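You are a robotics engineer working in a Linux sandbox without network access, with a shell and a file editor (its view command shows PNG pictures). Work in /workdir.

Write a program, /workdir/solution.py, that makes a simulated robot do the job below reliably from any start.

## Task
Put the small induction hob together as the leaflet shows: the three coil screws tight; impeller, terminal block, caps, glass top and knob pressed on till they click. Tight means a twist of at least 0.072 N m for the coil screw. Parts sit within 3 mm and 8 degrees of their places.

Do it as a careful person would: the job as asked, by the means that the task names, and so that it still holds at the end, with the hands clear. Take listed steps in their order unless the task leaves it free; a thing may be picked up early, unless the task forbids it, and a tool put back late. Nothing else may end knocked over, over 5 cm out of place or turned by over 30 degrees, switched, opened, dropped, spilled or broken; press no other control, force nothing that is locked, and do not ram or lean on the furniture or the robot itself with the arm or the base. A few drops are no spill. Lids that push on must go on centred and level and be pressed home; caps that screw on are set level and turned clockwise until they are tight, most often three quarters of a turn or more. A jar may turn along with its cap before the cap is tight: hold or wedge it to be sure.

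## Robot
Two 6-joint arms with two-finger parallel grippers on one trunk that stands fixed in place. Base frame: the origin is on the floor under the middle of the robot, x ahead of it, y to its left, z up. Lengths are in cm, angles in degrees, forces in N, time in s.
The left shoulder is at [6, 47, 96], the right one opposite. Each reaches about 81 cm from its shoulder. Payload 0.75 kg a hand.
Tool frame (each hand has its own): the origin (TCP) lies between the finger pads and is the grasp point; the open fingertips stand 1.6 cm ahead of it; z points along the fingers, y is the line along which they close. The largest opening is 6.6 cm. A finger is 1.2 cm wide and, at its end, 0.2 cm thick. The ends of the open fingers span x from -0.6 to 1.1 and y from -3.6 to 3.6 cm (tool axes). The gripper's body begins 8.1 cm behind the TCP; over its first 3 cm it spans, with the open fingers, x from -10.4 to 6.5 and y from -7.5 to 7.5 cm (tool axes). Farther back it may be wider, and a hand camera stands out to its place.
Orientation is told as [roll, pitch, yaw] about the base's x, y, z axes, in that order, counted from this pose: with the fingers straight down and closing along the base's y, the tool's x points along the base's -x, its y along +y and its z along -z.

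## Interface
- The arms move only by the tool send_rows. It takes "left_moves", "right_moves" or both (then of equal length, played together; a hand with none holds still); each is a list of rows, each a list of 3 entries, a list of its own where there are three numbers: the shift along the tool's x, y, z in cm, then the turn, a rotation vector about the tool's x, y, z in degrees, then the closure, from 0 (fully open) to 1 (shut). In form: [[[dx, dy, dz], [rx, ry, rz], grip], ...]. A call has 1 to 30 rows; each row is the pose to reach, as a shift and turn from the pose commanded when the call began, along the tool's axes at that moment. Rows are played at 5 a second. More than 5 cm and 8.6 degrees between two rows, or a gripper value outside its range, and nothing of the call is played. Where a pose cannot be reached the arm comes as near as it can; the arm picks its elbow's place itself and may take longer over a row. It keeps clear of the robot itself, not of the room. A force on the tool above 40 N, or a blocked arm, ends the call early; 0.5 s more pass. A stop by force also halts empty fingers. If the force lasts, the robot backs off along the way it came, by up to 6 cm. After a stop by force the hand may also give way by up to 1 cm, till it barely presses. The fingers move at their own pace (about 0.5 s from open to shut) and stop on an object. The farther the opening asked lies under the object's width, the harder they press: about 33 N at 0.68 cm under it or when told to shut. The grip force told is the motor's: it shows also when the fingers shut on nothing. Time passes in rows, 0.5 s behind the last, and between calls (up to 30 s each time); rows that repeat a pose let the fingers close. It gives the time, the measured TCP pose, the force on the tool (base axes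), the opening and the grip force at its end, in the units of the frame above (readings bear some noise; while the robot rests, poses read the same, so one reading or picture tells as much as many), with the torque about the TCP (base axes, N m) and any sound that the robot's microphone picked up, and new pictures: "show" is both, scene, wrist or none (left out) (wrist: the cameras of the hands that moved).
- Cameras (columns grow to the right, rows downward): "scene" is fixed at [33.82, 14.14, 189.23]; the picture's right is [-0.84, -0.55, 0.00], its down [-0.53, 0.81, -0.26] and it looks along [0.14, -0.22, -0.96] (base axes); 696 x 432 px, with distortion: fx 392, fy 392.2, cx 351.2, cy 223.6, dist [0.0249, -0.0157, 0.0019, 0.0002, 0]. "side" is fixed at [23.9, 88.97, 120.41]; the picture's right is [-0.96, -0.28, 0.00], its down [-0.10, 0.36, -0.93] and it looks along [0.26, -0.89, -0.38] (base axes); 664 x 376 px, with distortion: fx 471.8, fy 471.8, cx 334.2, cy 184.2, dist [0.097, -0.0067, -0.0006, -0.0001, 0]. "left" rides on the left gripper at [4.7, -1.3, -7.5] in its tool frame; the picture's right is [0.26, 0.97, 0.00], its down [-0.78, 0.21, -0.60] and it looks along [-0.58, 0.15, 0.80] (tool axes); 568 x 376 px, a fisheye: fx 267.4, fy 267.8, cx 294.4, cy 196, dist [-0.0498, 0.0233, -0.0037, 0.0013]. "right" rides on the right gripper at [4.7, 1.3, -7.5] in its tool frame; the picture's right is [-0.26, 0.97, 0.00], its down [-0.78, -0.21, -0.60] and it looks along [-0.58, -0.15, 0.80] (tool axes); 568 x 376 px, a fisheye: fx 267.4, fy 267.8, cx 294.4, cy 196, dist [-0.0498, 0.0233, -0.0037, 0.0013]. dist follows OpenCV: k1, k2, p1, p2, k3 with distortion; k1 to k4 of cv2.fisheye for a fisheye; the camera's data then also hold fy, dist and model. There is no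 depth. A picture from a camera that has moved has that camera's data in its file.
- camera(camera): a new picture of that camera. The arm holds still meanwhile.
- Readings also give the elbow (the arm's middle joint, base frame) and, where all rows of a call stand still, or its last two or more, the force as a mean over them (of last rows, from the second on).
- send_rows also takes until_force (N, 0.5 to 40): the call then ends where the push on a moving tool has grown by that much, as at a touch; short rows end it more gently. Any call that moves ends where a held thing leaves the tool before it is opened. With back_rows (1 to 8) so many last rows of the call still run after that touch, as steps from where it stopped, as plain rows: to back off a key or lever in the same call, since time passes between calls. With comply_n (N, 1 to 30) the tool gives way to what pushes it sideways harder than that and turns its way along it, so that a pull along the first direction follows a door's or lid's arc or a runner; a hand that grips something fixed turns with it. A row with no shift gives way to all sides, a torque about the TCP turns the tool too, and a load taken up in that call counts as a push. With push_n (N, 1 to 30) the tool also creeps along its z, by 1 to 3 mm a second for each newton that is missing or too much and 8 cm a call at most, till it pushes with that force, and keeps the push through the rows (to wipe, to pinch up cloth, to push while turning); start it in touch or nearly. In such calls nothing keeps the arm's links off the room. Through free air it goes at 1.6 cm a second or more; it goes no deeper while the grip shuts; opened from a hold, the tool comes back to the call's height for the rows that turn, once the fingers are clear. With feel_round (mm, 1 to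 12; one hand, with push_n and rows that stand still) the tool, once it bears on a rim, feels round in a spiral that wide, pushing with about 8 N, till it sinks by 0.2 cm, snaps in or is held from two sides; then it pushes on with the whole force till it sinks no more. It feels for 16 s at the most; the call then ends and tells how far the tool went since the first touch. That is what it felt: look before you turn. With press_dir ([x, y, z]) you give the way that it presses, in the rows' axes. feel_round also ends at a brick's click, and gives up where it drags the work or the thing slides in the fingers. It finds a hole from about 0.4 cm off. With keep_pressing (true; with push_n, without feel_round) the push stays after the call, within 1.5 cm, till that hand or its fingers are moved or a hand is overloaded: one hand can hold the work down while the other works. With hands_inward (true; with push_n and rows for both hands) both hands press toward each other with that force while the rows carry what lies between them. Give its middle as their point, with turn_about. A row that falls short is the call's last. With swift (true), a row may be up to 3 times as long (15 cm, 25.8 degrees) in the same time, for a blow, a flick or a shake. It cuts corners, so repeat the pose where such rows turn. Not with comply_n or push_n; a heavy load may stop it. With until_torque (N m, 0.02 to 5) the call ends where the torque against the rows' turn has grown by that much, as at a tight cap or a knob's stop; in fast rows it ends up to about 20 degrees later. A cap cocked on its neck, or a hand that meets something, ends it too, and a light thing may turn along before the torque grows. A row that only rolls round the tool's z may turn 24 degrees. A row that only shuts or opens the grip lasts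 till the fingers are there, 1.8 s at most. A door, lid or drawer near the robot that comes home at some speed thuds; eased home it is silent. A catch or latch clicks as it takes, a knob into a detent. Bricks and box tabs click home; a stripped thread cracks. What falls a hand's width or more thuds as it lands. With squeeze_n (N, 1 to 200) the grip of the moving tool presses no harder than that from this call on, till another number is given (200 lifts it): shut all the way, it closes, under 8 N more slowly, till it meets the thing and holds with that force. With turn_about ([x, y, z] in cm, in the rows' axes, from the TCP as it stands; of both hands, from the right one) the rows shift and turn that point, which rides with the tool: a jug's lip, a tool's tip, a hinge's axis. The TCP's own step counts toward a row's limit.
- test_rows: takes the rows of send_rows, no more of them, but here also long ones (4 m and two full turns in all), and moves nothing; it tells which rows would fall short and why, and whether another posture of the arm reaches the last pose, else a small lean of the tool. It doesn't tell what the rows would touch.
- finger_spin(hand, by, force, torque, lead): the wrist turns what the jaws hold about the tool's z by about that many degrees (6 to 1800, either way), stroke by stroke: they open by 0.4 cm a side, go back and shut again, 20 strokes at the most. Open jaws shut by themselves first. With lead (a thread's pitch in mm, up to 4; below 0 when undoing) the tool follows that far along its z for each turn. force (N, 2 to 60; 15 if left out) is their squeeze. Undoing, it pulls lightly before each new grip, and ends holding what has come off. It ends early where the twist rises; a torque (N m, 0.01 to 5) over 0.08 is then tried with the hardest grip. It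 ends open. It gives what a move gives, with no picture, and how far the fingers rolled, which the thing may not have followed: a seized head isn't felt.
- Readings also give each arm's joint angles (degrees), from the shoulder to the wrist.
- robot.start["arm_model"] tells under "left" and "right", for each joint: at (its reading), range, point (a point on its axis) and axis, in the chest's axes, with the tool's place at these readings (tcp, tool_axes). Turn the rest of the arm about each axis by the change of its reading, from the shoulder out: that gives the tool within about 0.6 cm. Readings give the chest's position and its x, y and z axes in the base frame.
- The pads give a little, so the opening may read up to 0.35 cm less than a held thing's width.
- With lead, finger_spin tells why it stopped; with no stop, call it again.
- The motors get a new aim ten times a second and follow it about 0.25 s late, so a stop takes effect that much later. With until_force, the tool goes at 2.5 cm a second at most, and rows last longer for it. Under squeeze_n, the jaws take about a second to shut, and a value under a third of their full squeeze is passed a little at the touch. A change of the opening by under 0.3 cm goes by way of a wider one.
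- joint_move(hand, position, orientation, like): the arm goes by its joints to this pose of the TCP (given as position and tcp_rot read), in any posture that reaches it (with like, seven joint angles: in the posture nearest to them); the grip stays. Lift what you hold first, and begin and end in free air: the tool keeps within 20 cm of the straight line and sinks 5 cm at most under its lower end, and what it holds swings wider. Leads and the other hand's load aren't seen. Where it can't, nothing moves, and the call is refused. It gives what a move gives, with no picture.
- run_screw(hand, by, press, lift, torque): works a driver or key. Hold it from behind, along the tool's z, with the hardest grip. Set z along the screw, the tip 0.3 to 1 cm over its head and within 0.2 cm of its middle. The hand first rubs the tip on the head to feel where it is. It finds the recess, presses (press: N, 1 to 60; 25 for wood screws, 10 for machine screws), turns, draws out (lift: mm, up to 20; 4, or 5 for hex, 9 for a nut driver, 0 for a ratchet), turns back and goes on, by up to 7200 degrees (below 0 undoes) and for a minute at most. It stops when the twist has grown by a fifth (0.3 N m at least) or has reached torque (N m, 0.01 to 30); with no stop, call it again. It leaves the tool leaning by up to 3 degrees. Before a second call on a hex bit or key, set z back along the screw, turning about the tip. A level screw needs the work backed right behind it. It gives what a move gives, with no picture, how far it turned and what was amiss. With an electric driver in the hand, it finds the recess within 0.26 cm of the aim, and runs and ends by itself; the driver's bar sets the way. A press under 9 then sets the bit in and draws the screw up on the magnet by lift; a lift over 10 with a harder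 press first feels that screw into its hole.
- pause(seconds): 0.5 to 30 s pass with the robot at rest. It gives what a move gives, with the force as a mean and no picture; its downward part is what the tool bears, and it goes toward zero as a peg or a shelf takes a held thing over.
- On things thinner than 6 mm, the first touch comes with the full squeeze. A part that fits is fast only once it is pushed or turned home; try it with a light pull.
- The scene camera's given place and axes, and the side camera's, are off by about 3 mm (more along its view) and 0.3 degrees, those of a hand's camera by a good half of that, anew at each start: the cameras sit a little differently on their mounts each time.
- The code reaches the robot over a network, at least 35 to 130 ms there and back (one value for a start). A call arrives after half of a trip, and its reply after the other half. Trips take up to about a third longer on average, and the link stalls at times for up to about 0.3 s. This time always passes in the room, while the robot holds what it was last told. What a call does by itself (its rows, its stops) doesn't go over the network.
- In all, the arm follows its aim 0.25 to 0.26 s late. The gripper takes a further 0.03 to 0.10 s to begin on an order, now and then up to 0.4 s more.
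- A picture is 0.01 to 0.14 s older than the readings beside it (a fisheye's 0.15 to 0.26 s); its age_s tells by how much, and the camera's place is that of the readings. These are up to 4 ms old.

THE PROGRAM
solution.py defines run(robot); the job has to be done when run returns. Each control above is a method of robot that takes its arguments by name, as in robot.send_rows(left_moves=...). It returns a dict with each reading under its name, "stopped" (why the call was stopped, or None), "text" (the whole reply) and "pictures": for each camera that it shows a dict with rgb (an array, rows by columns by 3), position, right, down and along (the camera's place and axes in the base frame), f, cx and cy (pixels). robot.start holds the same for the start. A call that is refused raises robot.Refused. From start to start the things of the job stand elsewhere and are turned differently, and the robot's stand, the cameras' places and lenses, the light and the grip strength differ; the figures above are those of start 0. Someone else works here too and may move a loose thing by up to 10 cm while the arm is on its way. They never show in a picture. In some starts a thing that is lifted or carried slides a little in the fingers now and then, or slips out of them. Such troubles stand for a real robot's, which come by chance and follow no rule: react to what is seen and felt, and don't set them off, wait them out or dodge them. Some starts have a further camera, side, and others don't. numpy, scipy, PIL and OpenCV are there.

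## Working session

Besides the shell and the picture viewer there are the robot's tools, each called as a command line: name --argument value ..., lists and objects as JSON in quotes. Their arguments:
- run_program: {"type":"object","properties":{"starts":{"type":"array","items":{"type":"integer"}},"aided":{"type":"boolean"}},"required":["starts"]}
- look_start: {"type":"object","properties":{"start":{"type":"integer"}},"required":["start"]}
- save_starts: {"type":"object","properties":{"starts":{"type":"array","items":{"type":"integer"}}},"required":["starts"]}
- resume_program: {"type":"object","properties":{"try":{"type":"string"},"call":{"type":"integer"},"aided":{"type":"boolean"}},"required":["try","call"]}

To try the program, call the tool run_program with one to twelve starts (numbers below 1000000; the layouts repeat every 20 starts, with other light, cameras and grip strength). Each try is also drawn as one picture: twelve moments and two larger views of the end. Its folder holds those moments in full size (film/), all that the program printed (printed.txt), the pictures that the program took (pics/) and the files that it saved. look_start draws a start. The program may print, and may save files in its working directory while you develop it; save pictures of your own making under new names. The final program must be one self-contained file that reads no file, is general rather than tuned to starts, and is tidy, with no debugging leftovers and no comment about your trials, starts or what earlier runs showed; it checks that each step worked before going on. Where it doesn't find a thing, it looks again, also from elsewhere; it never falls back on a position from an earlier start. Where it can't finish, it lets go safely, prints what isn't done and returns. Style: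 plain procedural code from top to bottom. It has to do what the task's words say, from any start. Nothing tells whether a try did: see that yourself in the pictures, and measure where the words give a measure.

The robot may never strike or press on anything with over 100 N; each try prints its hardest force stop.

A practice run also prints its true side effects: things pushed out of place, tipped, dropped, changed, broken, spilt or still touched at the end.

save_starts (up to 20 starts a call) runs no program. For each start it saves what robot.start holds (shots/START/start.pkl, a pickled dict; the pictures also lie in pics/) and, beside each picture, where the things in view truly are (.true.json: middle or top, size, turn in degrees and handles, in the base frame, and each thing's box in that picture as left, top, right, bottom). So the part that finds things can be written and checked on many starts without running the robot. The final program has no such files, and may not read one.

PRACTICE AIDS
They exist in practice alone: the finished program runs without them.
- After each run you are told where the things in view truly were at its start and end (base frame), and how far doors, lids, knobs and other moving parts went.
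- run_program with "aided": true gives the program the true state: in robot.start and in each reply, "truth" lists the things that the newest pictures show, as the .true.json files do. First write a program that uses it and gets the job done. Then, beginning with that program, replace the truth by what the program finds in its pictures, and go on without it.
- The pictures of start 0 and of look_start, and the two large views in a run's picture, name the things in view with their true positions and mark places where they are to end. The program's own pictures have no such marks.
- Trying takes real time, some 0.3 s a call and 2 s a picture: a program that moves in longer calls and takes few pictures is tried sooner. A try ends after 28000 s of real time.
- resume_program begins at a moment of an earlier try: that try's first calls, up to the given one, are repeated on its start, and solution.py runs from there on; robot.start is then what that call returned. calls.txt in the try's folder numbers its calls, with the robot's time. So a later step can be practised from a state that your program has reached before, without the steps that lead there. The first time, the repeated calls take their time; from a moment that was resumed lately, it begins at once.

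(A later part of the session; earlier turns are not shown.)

```bash
cd /workdir && ls -la . src dev runs | head -120 && cat mk.sh && wc src/*
```

```text
.:
total 128
drwxr-xr-x  9 agent agent  4096 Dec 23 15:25 .
drwxr-xr-x 22 root  root   4096 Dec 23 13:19 ..
drwxr-xr-x  2 agent agent  4096 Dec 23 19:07 __pycache__
drwxr-xr-x  3 agent agent  4096 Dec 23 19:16 dev
-rwxr-xr-x  1 agent agent   222 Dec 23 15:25 mk.sh
drwxr-xr-x  2 agent agent  4096 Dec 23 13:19 pics
drwxr-xr-x 55 agent agent  4096 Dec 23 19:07 runs
drwxr-xr-x 22 agent agent  4096 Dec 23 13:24 shots
-rw-r--r--  1 agent agent 79499 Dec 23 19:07 solution.py
drwxr-xr-x  2 agent agent  4096 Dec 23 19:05 src
drwxr-xr-x  3 agent agent  4096 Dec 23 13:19 start0

dev:
total 656
drwxr-xr-x 3 agent agent   4096 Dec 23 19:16 .
drwxr-xr-x 9 agent agent   4096 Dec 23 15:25 ..
-rw-r--r-- 1 agent agent   4766 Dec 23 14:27 b_old.py
-rw-r--r-- 1 agent agent   5624 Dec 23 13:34 ba.py
-rw-r--r-- 1 agent agent    469 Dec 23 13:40 cal17.pkl
-rw-r--r-- 1 agent agent    512 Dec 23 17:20 calls.py
-rw-r--r-- 1 agent agent    469 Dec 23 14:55 cals0.pkl
-rw-r--r-- 1 agent agent    469 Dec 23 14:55 cals1.pkl
-rw-r--r-- 1 agent agent    469 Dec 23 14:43 cals10.pkl
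-rw-r--r-- 1 agent agent    469 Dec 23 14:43 cals18.pkl
-rw-r--r-- 1 agent agent   1799 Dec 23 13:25 cam.py
drwxr-xr-x 2 agent agent   4096 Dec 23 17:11 data
-rw-r--r-- 1 agent agent    844 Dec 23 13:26 e1.py
-rw-r--r-- 1 agent agent   1224 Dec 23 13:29 e2.py
-rw-r--r-- 1 agent agent   1450 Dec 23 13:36 e3.py
-rw-r--r-- 1 agent agent    647 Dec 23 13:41 e4.py
-rw-r--r-- 1 agent agent    454 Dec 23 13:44 e5.py
-rw-r--r-- 1 agent agent    537 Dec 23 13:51 e6.py
-rw-r--r-- 1 agent agent   1408 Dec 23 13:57 e7.py
-rw-r--r-- 1 agent agent   1008 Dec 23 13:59 e8.py
-rw-r--r-- 1 agent agent   1102 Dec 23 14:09 e9.py
-rw-r--r-- 1 agent agent   3189 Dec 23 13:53 fing.py
-rw-r--r-- 1 agent agent    837 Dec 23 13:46 g17.py
-rw-r--r-- 1 agent agent   4150 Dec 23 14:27 geo.py
-rw-r--r-- 1 agent agent   1625 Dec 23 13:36 kba.py
-rw-r--r-- 1 agent agent   2939 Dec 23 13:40 kba2.py
-rw-r--r-- 1 agent agent   1281 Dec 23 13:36 kin.py
-rw-r--r-- 1 agent agent   2741 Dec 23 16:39 lib.py
-rw-r--r-- 1 agent agent 427365 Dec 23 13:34 masks.pkl
-rw-r--r-- 1 agent agent    682 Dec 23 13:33 mont.py
-rw-r--r-- 1 agent agent    940 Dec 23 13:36 orth.py
-rw-r--r-- 1 agent agent   1149 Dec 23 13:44 plot.py
-rw-r--r-- 1 agent agent    261 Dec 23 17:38 screws.py
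-rw-r--r-- 1 agent agent   3307 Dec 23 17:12 shapefit.py
-rw-r--r-- 1 agent agent   1918 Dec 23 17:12 show.py
-rw-r--r-- 1 agent agent   2444 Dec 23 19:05 spy.py
-rw-r--r-- 1 agent agent   1262 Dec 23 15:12 t_cal.py
-rw-r--r-- 1 agent agent   1176 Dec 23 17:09 t_cal2.py
-rw-r--r-- 1 agent agent   1334 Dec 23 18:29 t_driver.py
-rw-r--r-- 1 agent agent   1174 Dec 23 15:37 t_find.py
-rw-r--r-- 1 agent agent   1475 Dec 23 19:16 t_lid.py
-rw-r--r-- 1 agent agent    830 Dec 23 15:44 t_plan.py
-rw-r--r-- 1 agent agent    628 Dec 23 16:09 t_plan2.py
-rw-r--r-- 1 agent agent   1075 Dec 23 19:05 t_plan3.py
-rw-r--r-- 1 agent agent    608 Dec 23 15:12 t_shape.py
-rw-r--r-- 1 agent agent    439 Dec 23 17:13 t_shape2.py
-rw-r--r-- 1 agent agent    420 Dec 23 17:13 t_shape3.py
-rw-r--r-- 1 agent agent   1204 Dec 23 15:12 t_true.py
-rw-r--r-- 1 agent agent   2182 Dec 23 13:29 x0.py
-rw-r--r-- 1 agent agent   4278 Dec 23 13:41 x1.py
-rw-r--r-- 1 agent agent   1797 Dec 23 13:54 x2.py
-rw-r--r-- 1 agent agent   1430 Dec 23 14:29 x3.py
-rw-r--r-- 1 agent agent   1070 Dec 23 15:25 x4.py
-rw-r--r-- 1 agent agent    373 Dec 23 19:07 x5.py
-rw-r--r-- 1 agent agent    508 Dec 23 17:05 x6.py
-rw-r--r-- 1 agent agent    116 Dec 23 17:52 x7.py

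runs:
total 220
drwxr-xr-x 55 agent agent 4096 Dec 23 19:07 .
drwxr-xr-x  9 agent agent 4096 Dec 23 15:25 ..
drwxr-xr-x  4 agent agent 4096 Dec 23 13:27 002_start5
drwxr-xr-x  4 agent agent 4096 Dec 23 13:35 003_start17
drwxr-xr-x  4 agent agent 4096 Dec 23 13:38 004_start17
drwxr-xr-x  4 agent agent 4096 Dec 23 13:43 005_start17
drwxr-xr-x  4 agent agent 4096 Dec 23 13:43 005_start3
drwxr-xr-x  4 agent agent 4096 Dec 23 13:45 006_start17
drwxr-xr-x  4 agent agent 4096 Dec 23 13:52 007_start17
drwxr-xr-x  4 agent agent 4096 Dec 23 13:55 008_start17
drwxr-xr-x  4 agent agent 4096 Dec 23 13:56 009_start17
drwxr-xr-x  4 agent agent 4096 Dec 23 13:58 010_start17
drwxr-xr-x  4 agent agent 4096 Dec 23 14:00 011_start17
drwxr-xr-x  4 agent agent 4096 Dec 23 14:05 012_start17
drwxr-xr-x  4 agent agent 4096 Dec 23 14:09 013_start17
drwxr-xr-x  4 agent agent 4096 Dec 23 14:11 014_start17
drwxr-xr-x  4 agent agent 4096 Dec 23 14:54 016_start0
drwxr-xr-x  4 agent agent 4096 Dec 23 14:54 016_start1
drwxr-xr-x  4 agent agent 4096 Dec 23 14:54 016_start10
drwxr-xr-x  4 agent agent 4096 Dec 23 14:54 016_start18
drwxr-xr-x  4 agent agent 4096 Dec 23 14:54 016_start2
drwxr-xr-x  4 agent agent 4096 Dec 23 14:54 016_start33
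drwxr-xr-x  4 agent agent 4096 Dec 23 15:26 017_start17
drwxr-xr-x  4 agent agent 4096 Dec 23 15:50 018_start18
drwxr-xr-x  4 agent agent 4096 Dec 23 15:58 019_start18
drwxr-xr-x  4 agent agent 4096 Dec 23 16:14 020_start18
drwxr-xr-x  4 agent agent 4096 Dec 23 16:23 021_start18
drwxr-xr-x  4 agent agent 4096 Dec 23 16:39 022_start18
drwxr-xr-x  4 agent agent 4096 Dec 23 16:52 023_start18
drwxr-xr-x  4 agent agent 4096 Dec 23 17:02 024_start18
drwxr-xr-x  4 agent agent 4096 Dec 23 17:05 025_start18
drwxr-xr-x  4 agent agent 4096 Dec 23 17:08 026_start18
drwxr-xr-x  4 agent agent 4096 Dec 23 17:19 027_start18
drwxr-xr-x  4 agent agent 4096 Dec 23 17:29 028_start18
drwxr-xr-x  4 agent agent 4096 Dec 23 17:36 029_start18
drwxr-xr-x  4 agent agent 4096 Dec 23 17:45 030_start18
drwxr-xr-x  4 agent agent 4096 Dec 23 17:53 031_start1
drwxr-xr-x  4 agent agent 4096 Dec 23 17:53 031_start11
drwxr-xr-x  4 agent agent 4096 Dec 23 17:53 031_start12
drwxr-xr-x  4 agent agent 4096 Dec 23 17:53 031_start17
drwxr-xr-x  4 agent agent 4096 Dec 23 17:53 031_start2
drwxr-xr-x  4 agent agent 4096 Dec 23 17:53 031_start3
drwxr-xr-x  4 agent agent 4096 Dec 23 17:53 031_start4
drwxr-xr-x  4 agent agent 4096 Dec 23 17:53 031_start5
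screw: M4 pitch .07, 5.6-5.7 turns from first contact (tip z 3.5) to seat (3.1); head d.8 h.35. Fingers turn it down OK (own 300deg strokes); slip torque ~0.1?? caps pop ("heard: pop") when shaft is knocked. base collision: square corners 14.5x12, top 5.0.
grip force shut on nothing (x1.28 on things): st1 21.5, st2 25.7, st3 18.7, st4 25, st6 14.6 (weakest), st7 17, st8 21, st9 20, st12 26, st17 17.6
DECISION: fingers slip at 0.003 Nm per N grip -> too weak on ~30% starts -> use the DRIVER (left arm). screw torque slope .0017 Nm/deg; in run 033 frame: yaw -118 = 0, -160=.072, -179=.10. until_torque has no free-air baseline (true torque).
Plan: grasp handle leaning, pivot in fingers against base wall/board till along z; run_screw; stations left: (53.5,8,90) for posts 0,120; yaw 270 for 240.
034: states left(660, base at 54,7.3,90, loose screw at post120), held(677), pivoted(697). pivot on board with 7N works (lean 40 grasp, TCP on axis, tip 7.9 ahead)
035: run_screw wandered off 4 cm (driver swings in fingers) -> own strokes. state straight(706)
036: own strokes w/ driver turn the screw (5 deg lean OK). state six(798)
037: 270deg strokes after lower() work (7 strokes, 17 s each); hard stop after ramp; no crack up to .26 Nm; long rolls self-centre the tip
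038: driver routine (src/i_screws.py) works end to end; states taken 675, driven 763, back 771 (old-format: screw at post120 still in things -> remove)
#!/bin/bash
# mk.sh [harness] : builds solution.py
cd /workdir; cat $(ls src/*.py | sed 's/b_/b1_/' | sort | sed 's/b1_/b_/') ${1:+dev/spy.py dev/$1.py} > solution.py; python -m py_compile solution.py && wc -l solution.py
   68   178  1647 src/a_math.py
  134  1182  7897 src/b2_kit.py
  127   757  5666 src/b_solids.py
  257  1327 10499 src/c_arm.py
  268  1753 13446 src/d_vision.py
  211  1222 10328 src/e_survey.py
  177  1108  8656 src/f_plan.py
  200  1261  9908 src/g_slide.py
  113   543  4480 src/h_fit.py
  104   558  4503 src/i_screws.py
 1659  9889 77030 total
```

```bash
cd /workdir && cat src/a_math.py src/b_solids.py src/b2_kit.py
```

```text
import functools
import itertools
from collections import namedtuple
from types import SimpleNamespace

import cv2
import numpy as np
from scipy.optimize import least_squares
from scipy.spatial.distance import cdist
from scipy.spatial.transform import Rotation

# ----------------------------------------------------------------------------
# Poses (4 x 4 matrices; centimetres and degrees throughout)
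# ----------------------------------------------------------------------------

inv = np.linalg.inv
norm = np.linalg.norm


def shift(x=0.0, y=0.0, z=0.0):
    pose = np.eye(4)
    pose[:3, 3] = x, y, z
    return pose


def turn(x=0.0, y=0.0, z=0.0):
    """Rotation by a rotation vector."""
    pose = np.eye(4)
    pose[:3, :3] = cv2.Rodrigues(np.radians([x, y, z]))[0]
    return pose


def nudge(six):
    """Pose from a shift and a rotation vector."""
    pose = turn(*six[3:])
    pose[:3, 3] = six[:3]
    return pose


def six_of(pose):
    """Shift and rotation vector of a pose."""
    return np.r_[pose[:3, 3], Rotation.from_matrix(pose[:3, :3]).as_rotvec(degrees=True)]


def carry(pose, points):
    return np.asarray(points, float) @ pose[:3, :3].T + pose[:3, 3]


def wrap(angle, period=360.0):
    return (angle + period / 2) % period - period / 2


def bearing(vector):
    return np.degrees(np.arctan2(vector[1], vector[0]))


def yaw_of(pose):
    return np.degrees(np.arctan2(pose[1, 0] - pose[0, 1], pose[0, 0] + pose[1, 1]))


def tilt_of(pose):
    return np.degrees(np.arccos(np.clip(pose[2, 2], -1, 1)))


def polar(radius, angle):
    return radius * np.array([np.cos(np.radians(angle)), np.sin(np.radians(angle))])


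# ----------------------------------------------------------------------------
# Shapes: upright prisms with rounded corners
# ----------------------------------------------------------------------------

# use: which edges show (t top, b bottom, s sides, r a rounded rim) and whether it hides what is behind it (o)
Solid = namedtuple("Solid", "x y hx hy corner z0 z1 yaw use")


def block(x, y, hx, hy, z0, z1, use="tbso", corner=0.0, yaw=0.0):
    return Solid(x, y, hx, hy, corner, z0, z1, yaw, use)


def drum(x, y, radius, z0, z1, use="tbso"):
    return Solid(x, y, radius, radius, radius, z0, z1, 0.0, use)


def circle(x, y, radius, z):
    return drum(x, y, radius, z, z, "t")


def moved(shape, x, y, z):
    return [solid._replace(x=solid.x + x, y=solid.y + y, z0=solid.z0 + z, z1=solid.z1 + z) for solid in shape]


def spacing(solid):
    return min(max((solid.hx + solid.hy) / 18, 0.07), 0.6)


@functools.cache
def outline(solid):
    """Points round a solid's plan, in order, and their outward normals."""
    step = spacing(solid)
    points, normals = [], []
    for side in range(4):
        out, along = polar(1, 90 * side), polar(1, 90 * side + 90)
        depth, half = (solid.hy, solid.hx) if side % 2 else (solid.hx, solid.hy)
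        flat = half - solid.corner
        count = int(round(2 * flat / step))
        for i in range(count):
            points.append(out * depth + along * flat * ((2 * i + 1) / count - 1))
            normals.append(out)
        count = int(round(solid.corner * np.pi / 2 / step))
        for i in range(count):
            normals.append(polar(1, 90 * (side + (i + 0.5) / count)))
            points.append(out * (depth - solid.corner) + along * flat + normals[-1] * solid.corner)
    spin = turn(z=solid.yaw)[:2, :2]
    return np.array(points) @ spin.T + (solid.x, solid.y), np.array(normals) @ spin.T


def edges_of(shape, eye):
    """Edges that face the eye, as rows of a point and the stretch of edge round it."""
    rows = []
    for solid in shape:
        if solid.use == "o":
            continue
        points, normals = outline(solid)
        facing = ((eye[:2] - points) * normals).sum(1) > 0
        along = normals[:, ::-1] * (-1, 1) * spacing(solid)
        for letter, z, whole in (("t", solid.z1, eye[2] > solid.z1), ("b", solid.z0, eye[2] < solid.z0)):
            if letter in solid.use:
                rows.append(np.insert(np.c_[points, along], [2, 4], [z, 0], axis=1)[facing | whole])
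        if "r" in solid.use:
            out, up = polar(0.2, bearing((((eye[:2] - points) * normals).sum(1), eye[2] - solid.z1)) + np.where(facing, 90, -90))
            rows.append(np.c_[points + out[:, None] * normals, solid.z1 + up, along, 0 * up])
        if "s" in solid.use:
            heights = np.arange(solid.z0 + 0.07, solid.z1 - 0.03, 0.1)
            rows.append(np.reshape([[x, y, z, 0, 0, 0.1] for x, y in flanks(solid, eye) for z in heights], (-1, 6)))
    return np.vstack(rows)


def flanks(solid, eye):
    """The two places where the line of sight grazes a solid's plan."""
    spin = turn(z=solid.yaw)[:2, :2]
    local = (eye[:2] - (solid.x, solid.y)) @ spin
    inner = np.array([solid.hx, solid.hy]) - solid.corner
    if norm(np.maximum(abs(local) - inner, 0)) < solid.corner + 0.2:
        return []
    centres = inner * np.array([[1, 1], [1, -1], [-1, 1], [-1, -1]])
    middle = bearing(-local)
    angles = wrap(bearing((centres - local).T) - middle)
    spread = np.degrees(np.arcsin(solid.corner / norm(centres - local, axis=1)))
    places = []
    for sign in (1, -1):
        i = np.argmax(sign * angles + spread)
        places.append(centres[i] + polar(solid.corner, middle + angles[i] + sign * (spread[i] + 90)))
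    return np.array(places) @ spin.T + (solid.x, solid.y)


def hidden_by(shape, points, eye, grow):
    """Which of the points the shape, grown by a margin, hides from the eye."""
    hidden = np.zeros(len(points), bool)
    for solid in shape:
        if "o" not in solid.use:
            continue
        to_solid = turn(z=-solid.yaw) @ shift(-solid.x, -solid.y, -(solid.z0 + solid.z1) / 2)
        start = carry(to_solid, points)
        way = carry(to_solid, eye) - start + 1e-9
        half = np.maximum(np.array([solid.hx, solid.hy, (solid.z1 - solid.z0) / 2]) + grow, 0.01)
        if solid.corner < solid.hx:
            half[:2] -= 0.3 * solid.corner
        a, b = (-half - start) / way, (half - start) / way
        enter, leave = np.minimum(a, b).max(1), np.maximum(a, b).min(1)
        if solid.corner == solid.hx == solid.hy:
            length = (way[:, :2] ** 2).sum(1)
            middle = -(start[:, :2] * way[:, :2]).sum(1) / length
            chord = np.sqrt(np.maximum(middle ** 2 - ((start[:, :2] ** 2).sum(1) - half[0] ** 2) / length, 0))
            enter, leave = np.maximum(enter, middle - chord), np.minimum(leave, middle + chord)
        hidden |= np.maximum(enter, 0) < np.minimum(leave, 1)
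    return hidden


def distance_to(shape, points):
    """Distance of points from a shape, below zero inside it."""
    nearest = np.full(points.shape[:-1], np.inf)
    for solid in shape:
        if "o" in solid.use:
            local = carry(turn(z=-solid.yaw) @ shift(-solid.x, -solid.y, -(solid.z0 + solid.z1) / 2), points)
            x, y, z = np.moveaxis(abs(local), -1, 0)
            plan = corner_distance(x - solid.hx + solid.corner, y - solid.hy + solid.corner) - solid.corner
            nearest = np.minimum(nearest, corner_distance(plan, z - (solid.z1 - solid.z0) / 2))
    return nearest


def corner_distance(a, b):
    return np.hypot(np.maximum(a, 0), np.maximum(b, 0)) + np.minimum(np.maximum(a, b), 0)


# ----------------------------------------------------------------------------
# The kit: each shape stands on its own origin, the way it sits in the hob
# ----------------------------------------------------------------------------

COIL_MIDDLE = np.array([2.3, 0.0])
COIL_ANGLES = (0, 120, 240)
COIL_POSTS = [COIL_MIDDLE + polar(8, angle) for angle in COIL_ANGLES]
MODULE_PEGS = [(7.8, -1.9), (2.2, 9.5)]
STRIP_PEGS = [(-12, 7.7), (-12, -7.7)]
WALL = SimpleNamespace(x=14.2, y=11.8, top=4.8, bottom=0.9, floor=1.2)

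BOARD = [block(0, 0, 19, 45, -1.2, 0, "to")]
BASE = [
    block(0, 0, WALL.x, WALL.y, WALL.bottom, WALL.top - 0.28, "r", 1.0),
    block(0, 0, WALL.x, WALL.y, WALL.bottom, WALL.floor, "o"),
    *[block(side * WALL.x, 0, 0.2, 12, WALL.bottom, WALL.top - 0.25, "o") for side in (1, -1)],
    *[block(0, side * WALL.y, 14.4, 0.2, WALL.bottom, WALL.top - 0.25, "o") for side in (1, -1)],
    *[circle(9, -7.5, radius, WALL.floor) for radius in (1.5, 1.78, 2.13, 2.41, 2.78, 3.05)],
    *[drum(*post, 0.66, WALL.floor, 3.6) for post in COIL_POSTS],
    *[circle(*post, 0.21, 3.6) for post in COIL_POSTS],
    *[block(*(post + polar(0.98, angle + side)), 0.5, 0.06, 3.4, 4.0, "to", yaw=angle)
      for post, angle in zip(COIL_POSTS, COIL_ANGLES) for side in (90, -90)],
    *[block(2.3, -7.5 + side * 2.9, 0.5, 0.45, WALL.floor, 2.35) for side in (1, -1)],
    *[drum(x, y, 0.2, 1.2, 1.9, "so") for x, y in ((12, -4.5), (6, -10.5), (12, 8.1), (12, 5.9))],
    *[drum(x, y, 0.61, WALL.floor, 1.5, "to") for x, y in MODULE_PEGS],
    *[drum(10 - x, y, 0.5, WALL.floor, 1.5, "to") for x, y in MODULE_PEGS],
    *[drum(x, y, 0.6, WALL.floor, 3.9) for x, y in STRIP_PEGS],
    *[drum(*peg, 0.23, z, z + 0.7, "s") for pegs, z in ((MODULE_PEGS, 1.5), (STRIP_PEGS, 3.9)) for peg in pegs],
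    block(-12, 0, 0.6, 5.5, WALL.floor, 3.9),
]
GLASS = [
    block(-0.1, 0, 14.4, 12, 0.65, 2.55, "tbo", 1.2),
    *[block(0.75, side * 12.8, 2.47, 0.75, 1.2, 2.3, "to", 0.3) for side in (1, -1)],
    circle(*COIL_MIDDLE, 7.25, 2.55), circle(*COIL_MIDDLE, 7.0, 2.55), circle(-12, 5.55, 0.88, 2.55), circle(-12, 2.95, 0.92, 2.55),
    circle(-12, -4.8, 0.48, 2.55), block(-12, -0.6, 0.95, 1.68, 2.55, 2.55, "t"),
]
DRIVER = [block(0, 1.7, 1.7, 1.7, 0, 1.6, "to", 0.8), block(0, -0.8, 1.35, 0.7, 0, 2.2, "to", 0.2),
          block(0, -3.7, 0.25, 2.2, 0, 0.75, "to"), block(0, 1, 1.0, 2.0, 0, 3.3, "o")]
UPRIGHT_DRIVER = [
    drum(0, 0, 0.26, 0.05, 1.35, "bso"), drum(0, 0, 0.25, 1.35, 4.5, "so"), block(0, 0, 1.35, 1.3, 4.47, 5.5, "tbs", 1.05),
    block(0, 0, 1.68, 1.64, 6.9, 8.67, "ts", 1.25), drum(0, 0, 1.3, 4.47, 6.4, "o"), drum(0, 0, 1.62, 6.6, 9.0, "o"),
]
LYING = shift(0, -5.9, 0.42) @ turn(x=-82)
BELLY = 7.2
TERMINAL = [block(0, 0, 0.8, 1.8, 0, 1.2), block(0, 0, 0.7, 0.48, 1.2, 1.65),
            circle(0, 1.1, 0.24, 1.2), circle(0, -1.1, 0.24, 1.2)]
FAN_FRAME = [
    block(0, 0, 3.5, 3.5, 0, 0.3, "tbo", 0.4), drum(0, 0, 1.1, 0.3, 0.7), drum(0, 0, 3.3, 0.3, 1.65, "ts"),
    circle(0, 0, 3.03, 1.65), drum(0, 0, 0.2, 0.7, 1.6, "o"), circle(3, 3, 0.25, 0.3), circle(-3, -3, 0.25, 0.3),
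    *[block(*polar(3.16, angle), 0.14, 0.85, 0.3, 1.65, "o", yaw=angle) for angle in range(0, 360, 30)],
]
BAFFLE = [block(0, 0, 0.17, 3, 0.8, 2.3, "tso"), block(0, 0, 0.17, 3, 0, 0.8, "o")]
IMPELLER = [drum(0, 0, 1.2, 0.85, 1.3, "to"), drum(0, 0, 2.8, 0.1, 0.85, "o")]
STRIP = [
    block(0, 0, 1.6, 8.5, 0, 0.16, "to"), block(0, -0.6, 0.7, 1.45, 0.16, 1.4), block(0, -4.8, 0.69, 0.7, 0.16, 0.7),
    drum(0, -4.8, 0.27, 0.7, 3.8, "tso"), drum(0, 5.6, 0.37, 0.16, 0.6, "so"), drum(0, 3.0, 0.37, 0.16, 0.6, "so"),
    circle(0, 7.7, 0.24, 0.16), circle(0, -7.7, 0.24, 0.16),
]
MODULE = [
    block(0, 0, 3.6, 6.5, 0, 0.16, "to"), block(-0.53, -1.2, 2.15, 1.7, 0.16, 1.87),
    block(-1.43, -5, 1.6, 0.7, 0.16, 1.7), block(2.38, 4.4, 0.6, 1.4, 0.16, 1.55), drum(-0.43, 3, 1.28, 0.16, 1.0, "o"),
    circle(2.8, -5.7, 0.24, 0.16), circle(-2.8, 5.7, 0.24, 0.16),
]
CAP = [drum(0, 0, 0.59, 0, 1.08)]
SPRING = [drum(0, 0, 0.55, 0, 1.65)]
COIL = [
    drum(0, 0, 6.7, 0, 0.5, "tbo"), circle(0, 0, 2.3, 0.5), drum(0, 0, 1.5, 0.5, 1.2, "to"), circle(0, 0, 0.85, 1.2),
    *[block(*polar(7.7, angle), 1.2, 0.7, 0, 0.4, "tbo", yaw=angle) for angle in COIL_ANGLES],
    *[circle(*polar(8, angle), 0.24, 0.4) for angle in COIL_ANGLES],
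    *[block(*polar(4.5, angle), 2.3, 0.28, 0.5, 0.8, "to", yaw=angle) for angle in range(0, 360, 60)],
]
SCREW = [drum(0, 0, 0.42, 0.85, 1.17), drum(0, 0, 0.2, 0, 0.85, "o")]
HOLDER = [drum(0, 0, 0.8, 0, 1.5), circle(0, 0, 0.45, 1.5)]
SENSOR = [drum(0, 0, 0.77, 1.05, 1.35), drum(0, 0, 0.35, 0, 1.05, "o")]
KNOB = [drum(0, 0, 1.45, 0, 1.5)]

# Weights on the logarithms of red, green and blue that tell a part's colour from the board's.
PALE, RED, WARM, ANY = (-5, 0, 5), (3, -3, 0), (3, 0, -3), None

# tip: where the fingertips go; yaws: the ways that the hand may face; width and opening: of the jaws.
Grip = namedtuple("Grip", "tip yaws width opening")
ALL_ROUND = range(0, 360, 15)

# period: the turn after which it looks the same (0: round); feet: heights at which it may stand;
# rest: what it is laid out on.
Kind = namedtuple("Kind", "shape period tint grips feet rest", defaults=((), (0,), ()))


def slats(half_length, offset):
    return [block(0, side * offset, half_length, 0.25, -1, 0, "o") for side in (1, -1)]


# In the order in which they are looked for.
KINDS = {
    "glass top": Kind(GLASS, 360, ANY),
    "base": Kind(BASE, 360, ANY),
    "coil": Kind(COIL, 120, ANY, [Grip((0, 0, 0.62), ALL_ROUND, 3.0, 3.8)], (1, 0), slats(7.4, 4.5)),
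    "power module": Kind(MODULE, 360, ANY, [Grip((-0.53, -1.2, 0.7), (90, -90), 4.35, 5.3)], (1, 0), slats(2.9, 3.64)),
    "key strip": Kind(STRIP, 360, ANY, [Grip((0, -0.6, 0.4), (90, -90), 1.4, 2.3)], (1, 0), slats(1.3, 4.76)),
    "fan frame": Kind(FAN_FRAME, 180, WARM, [Grip((*polar(3.13, angle), 0.55), (angle + 90, angle - 90), 0.35, 1.4)
                                             for angle in range(0, 360, 30)]),
    "screwdriver": Kind(DRIVER, 360, ANY),
    "knob": Kind(KNOB, 0, PALE, [Grip((0, 0, 0.4), (0,), 2.9, 3.8)]),
    "impeller": Kind(IMPELLER, 0, PALE, [Grip((0, 0, 0.9), (0,), 2.4, 3.2)]),
    "terminal block": Kind(TERMINAL, 180, WARM, [Grip((0, 0, 0.35), (0, 180), 3.6, 4.5), Grip((0, 0, 0.35), (90, -90), 1.6, 2.4)]),
    "air baffle": Kind(BAFFLE, 180, PALE, [Grip((0, 0, 1.1), (90, -90), 0.3, 1.4)], rest=[block(0, 0, 0.9, 3.8, 0, 0.8, "o")]),
    "sensor holder": Kind(HOLDER, 0, PALE, [Grip((0, 0, 0.85), (0,), 1.6, 2.4)]),
    "heat sensor": Kind(SENSOR, 0, PALE, [Grip((0, 0, 1.0), (0,), 1.55, 2.4)], rest=[block(0, 0, 1.1, 1.1, 0, 0.9, "o")]),
    "cap": Kind(CAP, 0, RED, [Grip((0, 0, 0.3), (0,), 1.15, 1.9)]),
    "spring": Kind(SPRING, 0, PALE, [Grip((0, 0, 0.6), (0,), 1.1, 1.9)]),
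    "screw": Kind(SCREW, 0, PALE, [Grip((0, 0, 0.8), (0,), 0.8, 1.5)], rest=[block(0, 0, 1, 1.5, 0, 0.5, "o")]),
}

# The leaflet's steps inside the base: the part, its seat, and how it is made fast.
STEPS = [
    ("terminal block", (12, 7, WALL.floor), "click"),
    ("fan frame", (9, -7.5, WALL.floor), "set"),
    ("air baffle", (2.3, -7.5, WALL.floor), "set"),
    ("impeller", (9, -7.5, WALL.floor + 0.8), "click"),
    ("power module", (5, 3.8, 1.5), "set"),
    ("key strip", (-12, 0, 3.9), "set"),
    *[("cap", (*peg, 4.06), "click") for peg in STRIP_PEGS],
    *[("cap", (*peg, 1.66), "click") for peg in MODULE_PEGS],
    *[("spring", (-12, y, 4.06), "set") for y in (5.6, 3.0)],
    ("coil", (*COIL_MIDDLE, 3.6), "set"),
    *[("screw", (*COIL_POSTS[number], 3.5), "set") for number in (2, 0)],
    *[("screwdriver", (*COIL_POSTS[number], 3.1), "drive") for number in (0, 2)],
    ("screw", (*COIL_POSTS[1], 3.5), "set"),
    ("screwdriver", (*COIL_POSTS[1], 3.1), "drive"),
    ("sensor holder", (*COIL_MIDDLE, 4.0), "set"),
    ("heat sensor", (*COIL_MIDDLE, 4.45), "set"),
]
```

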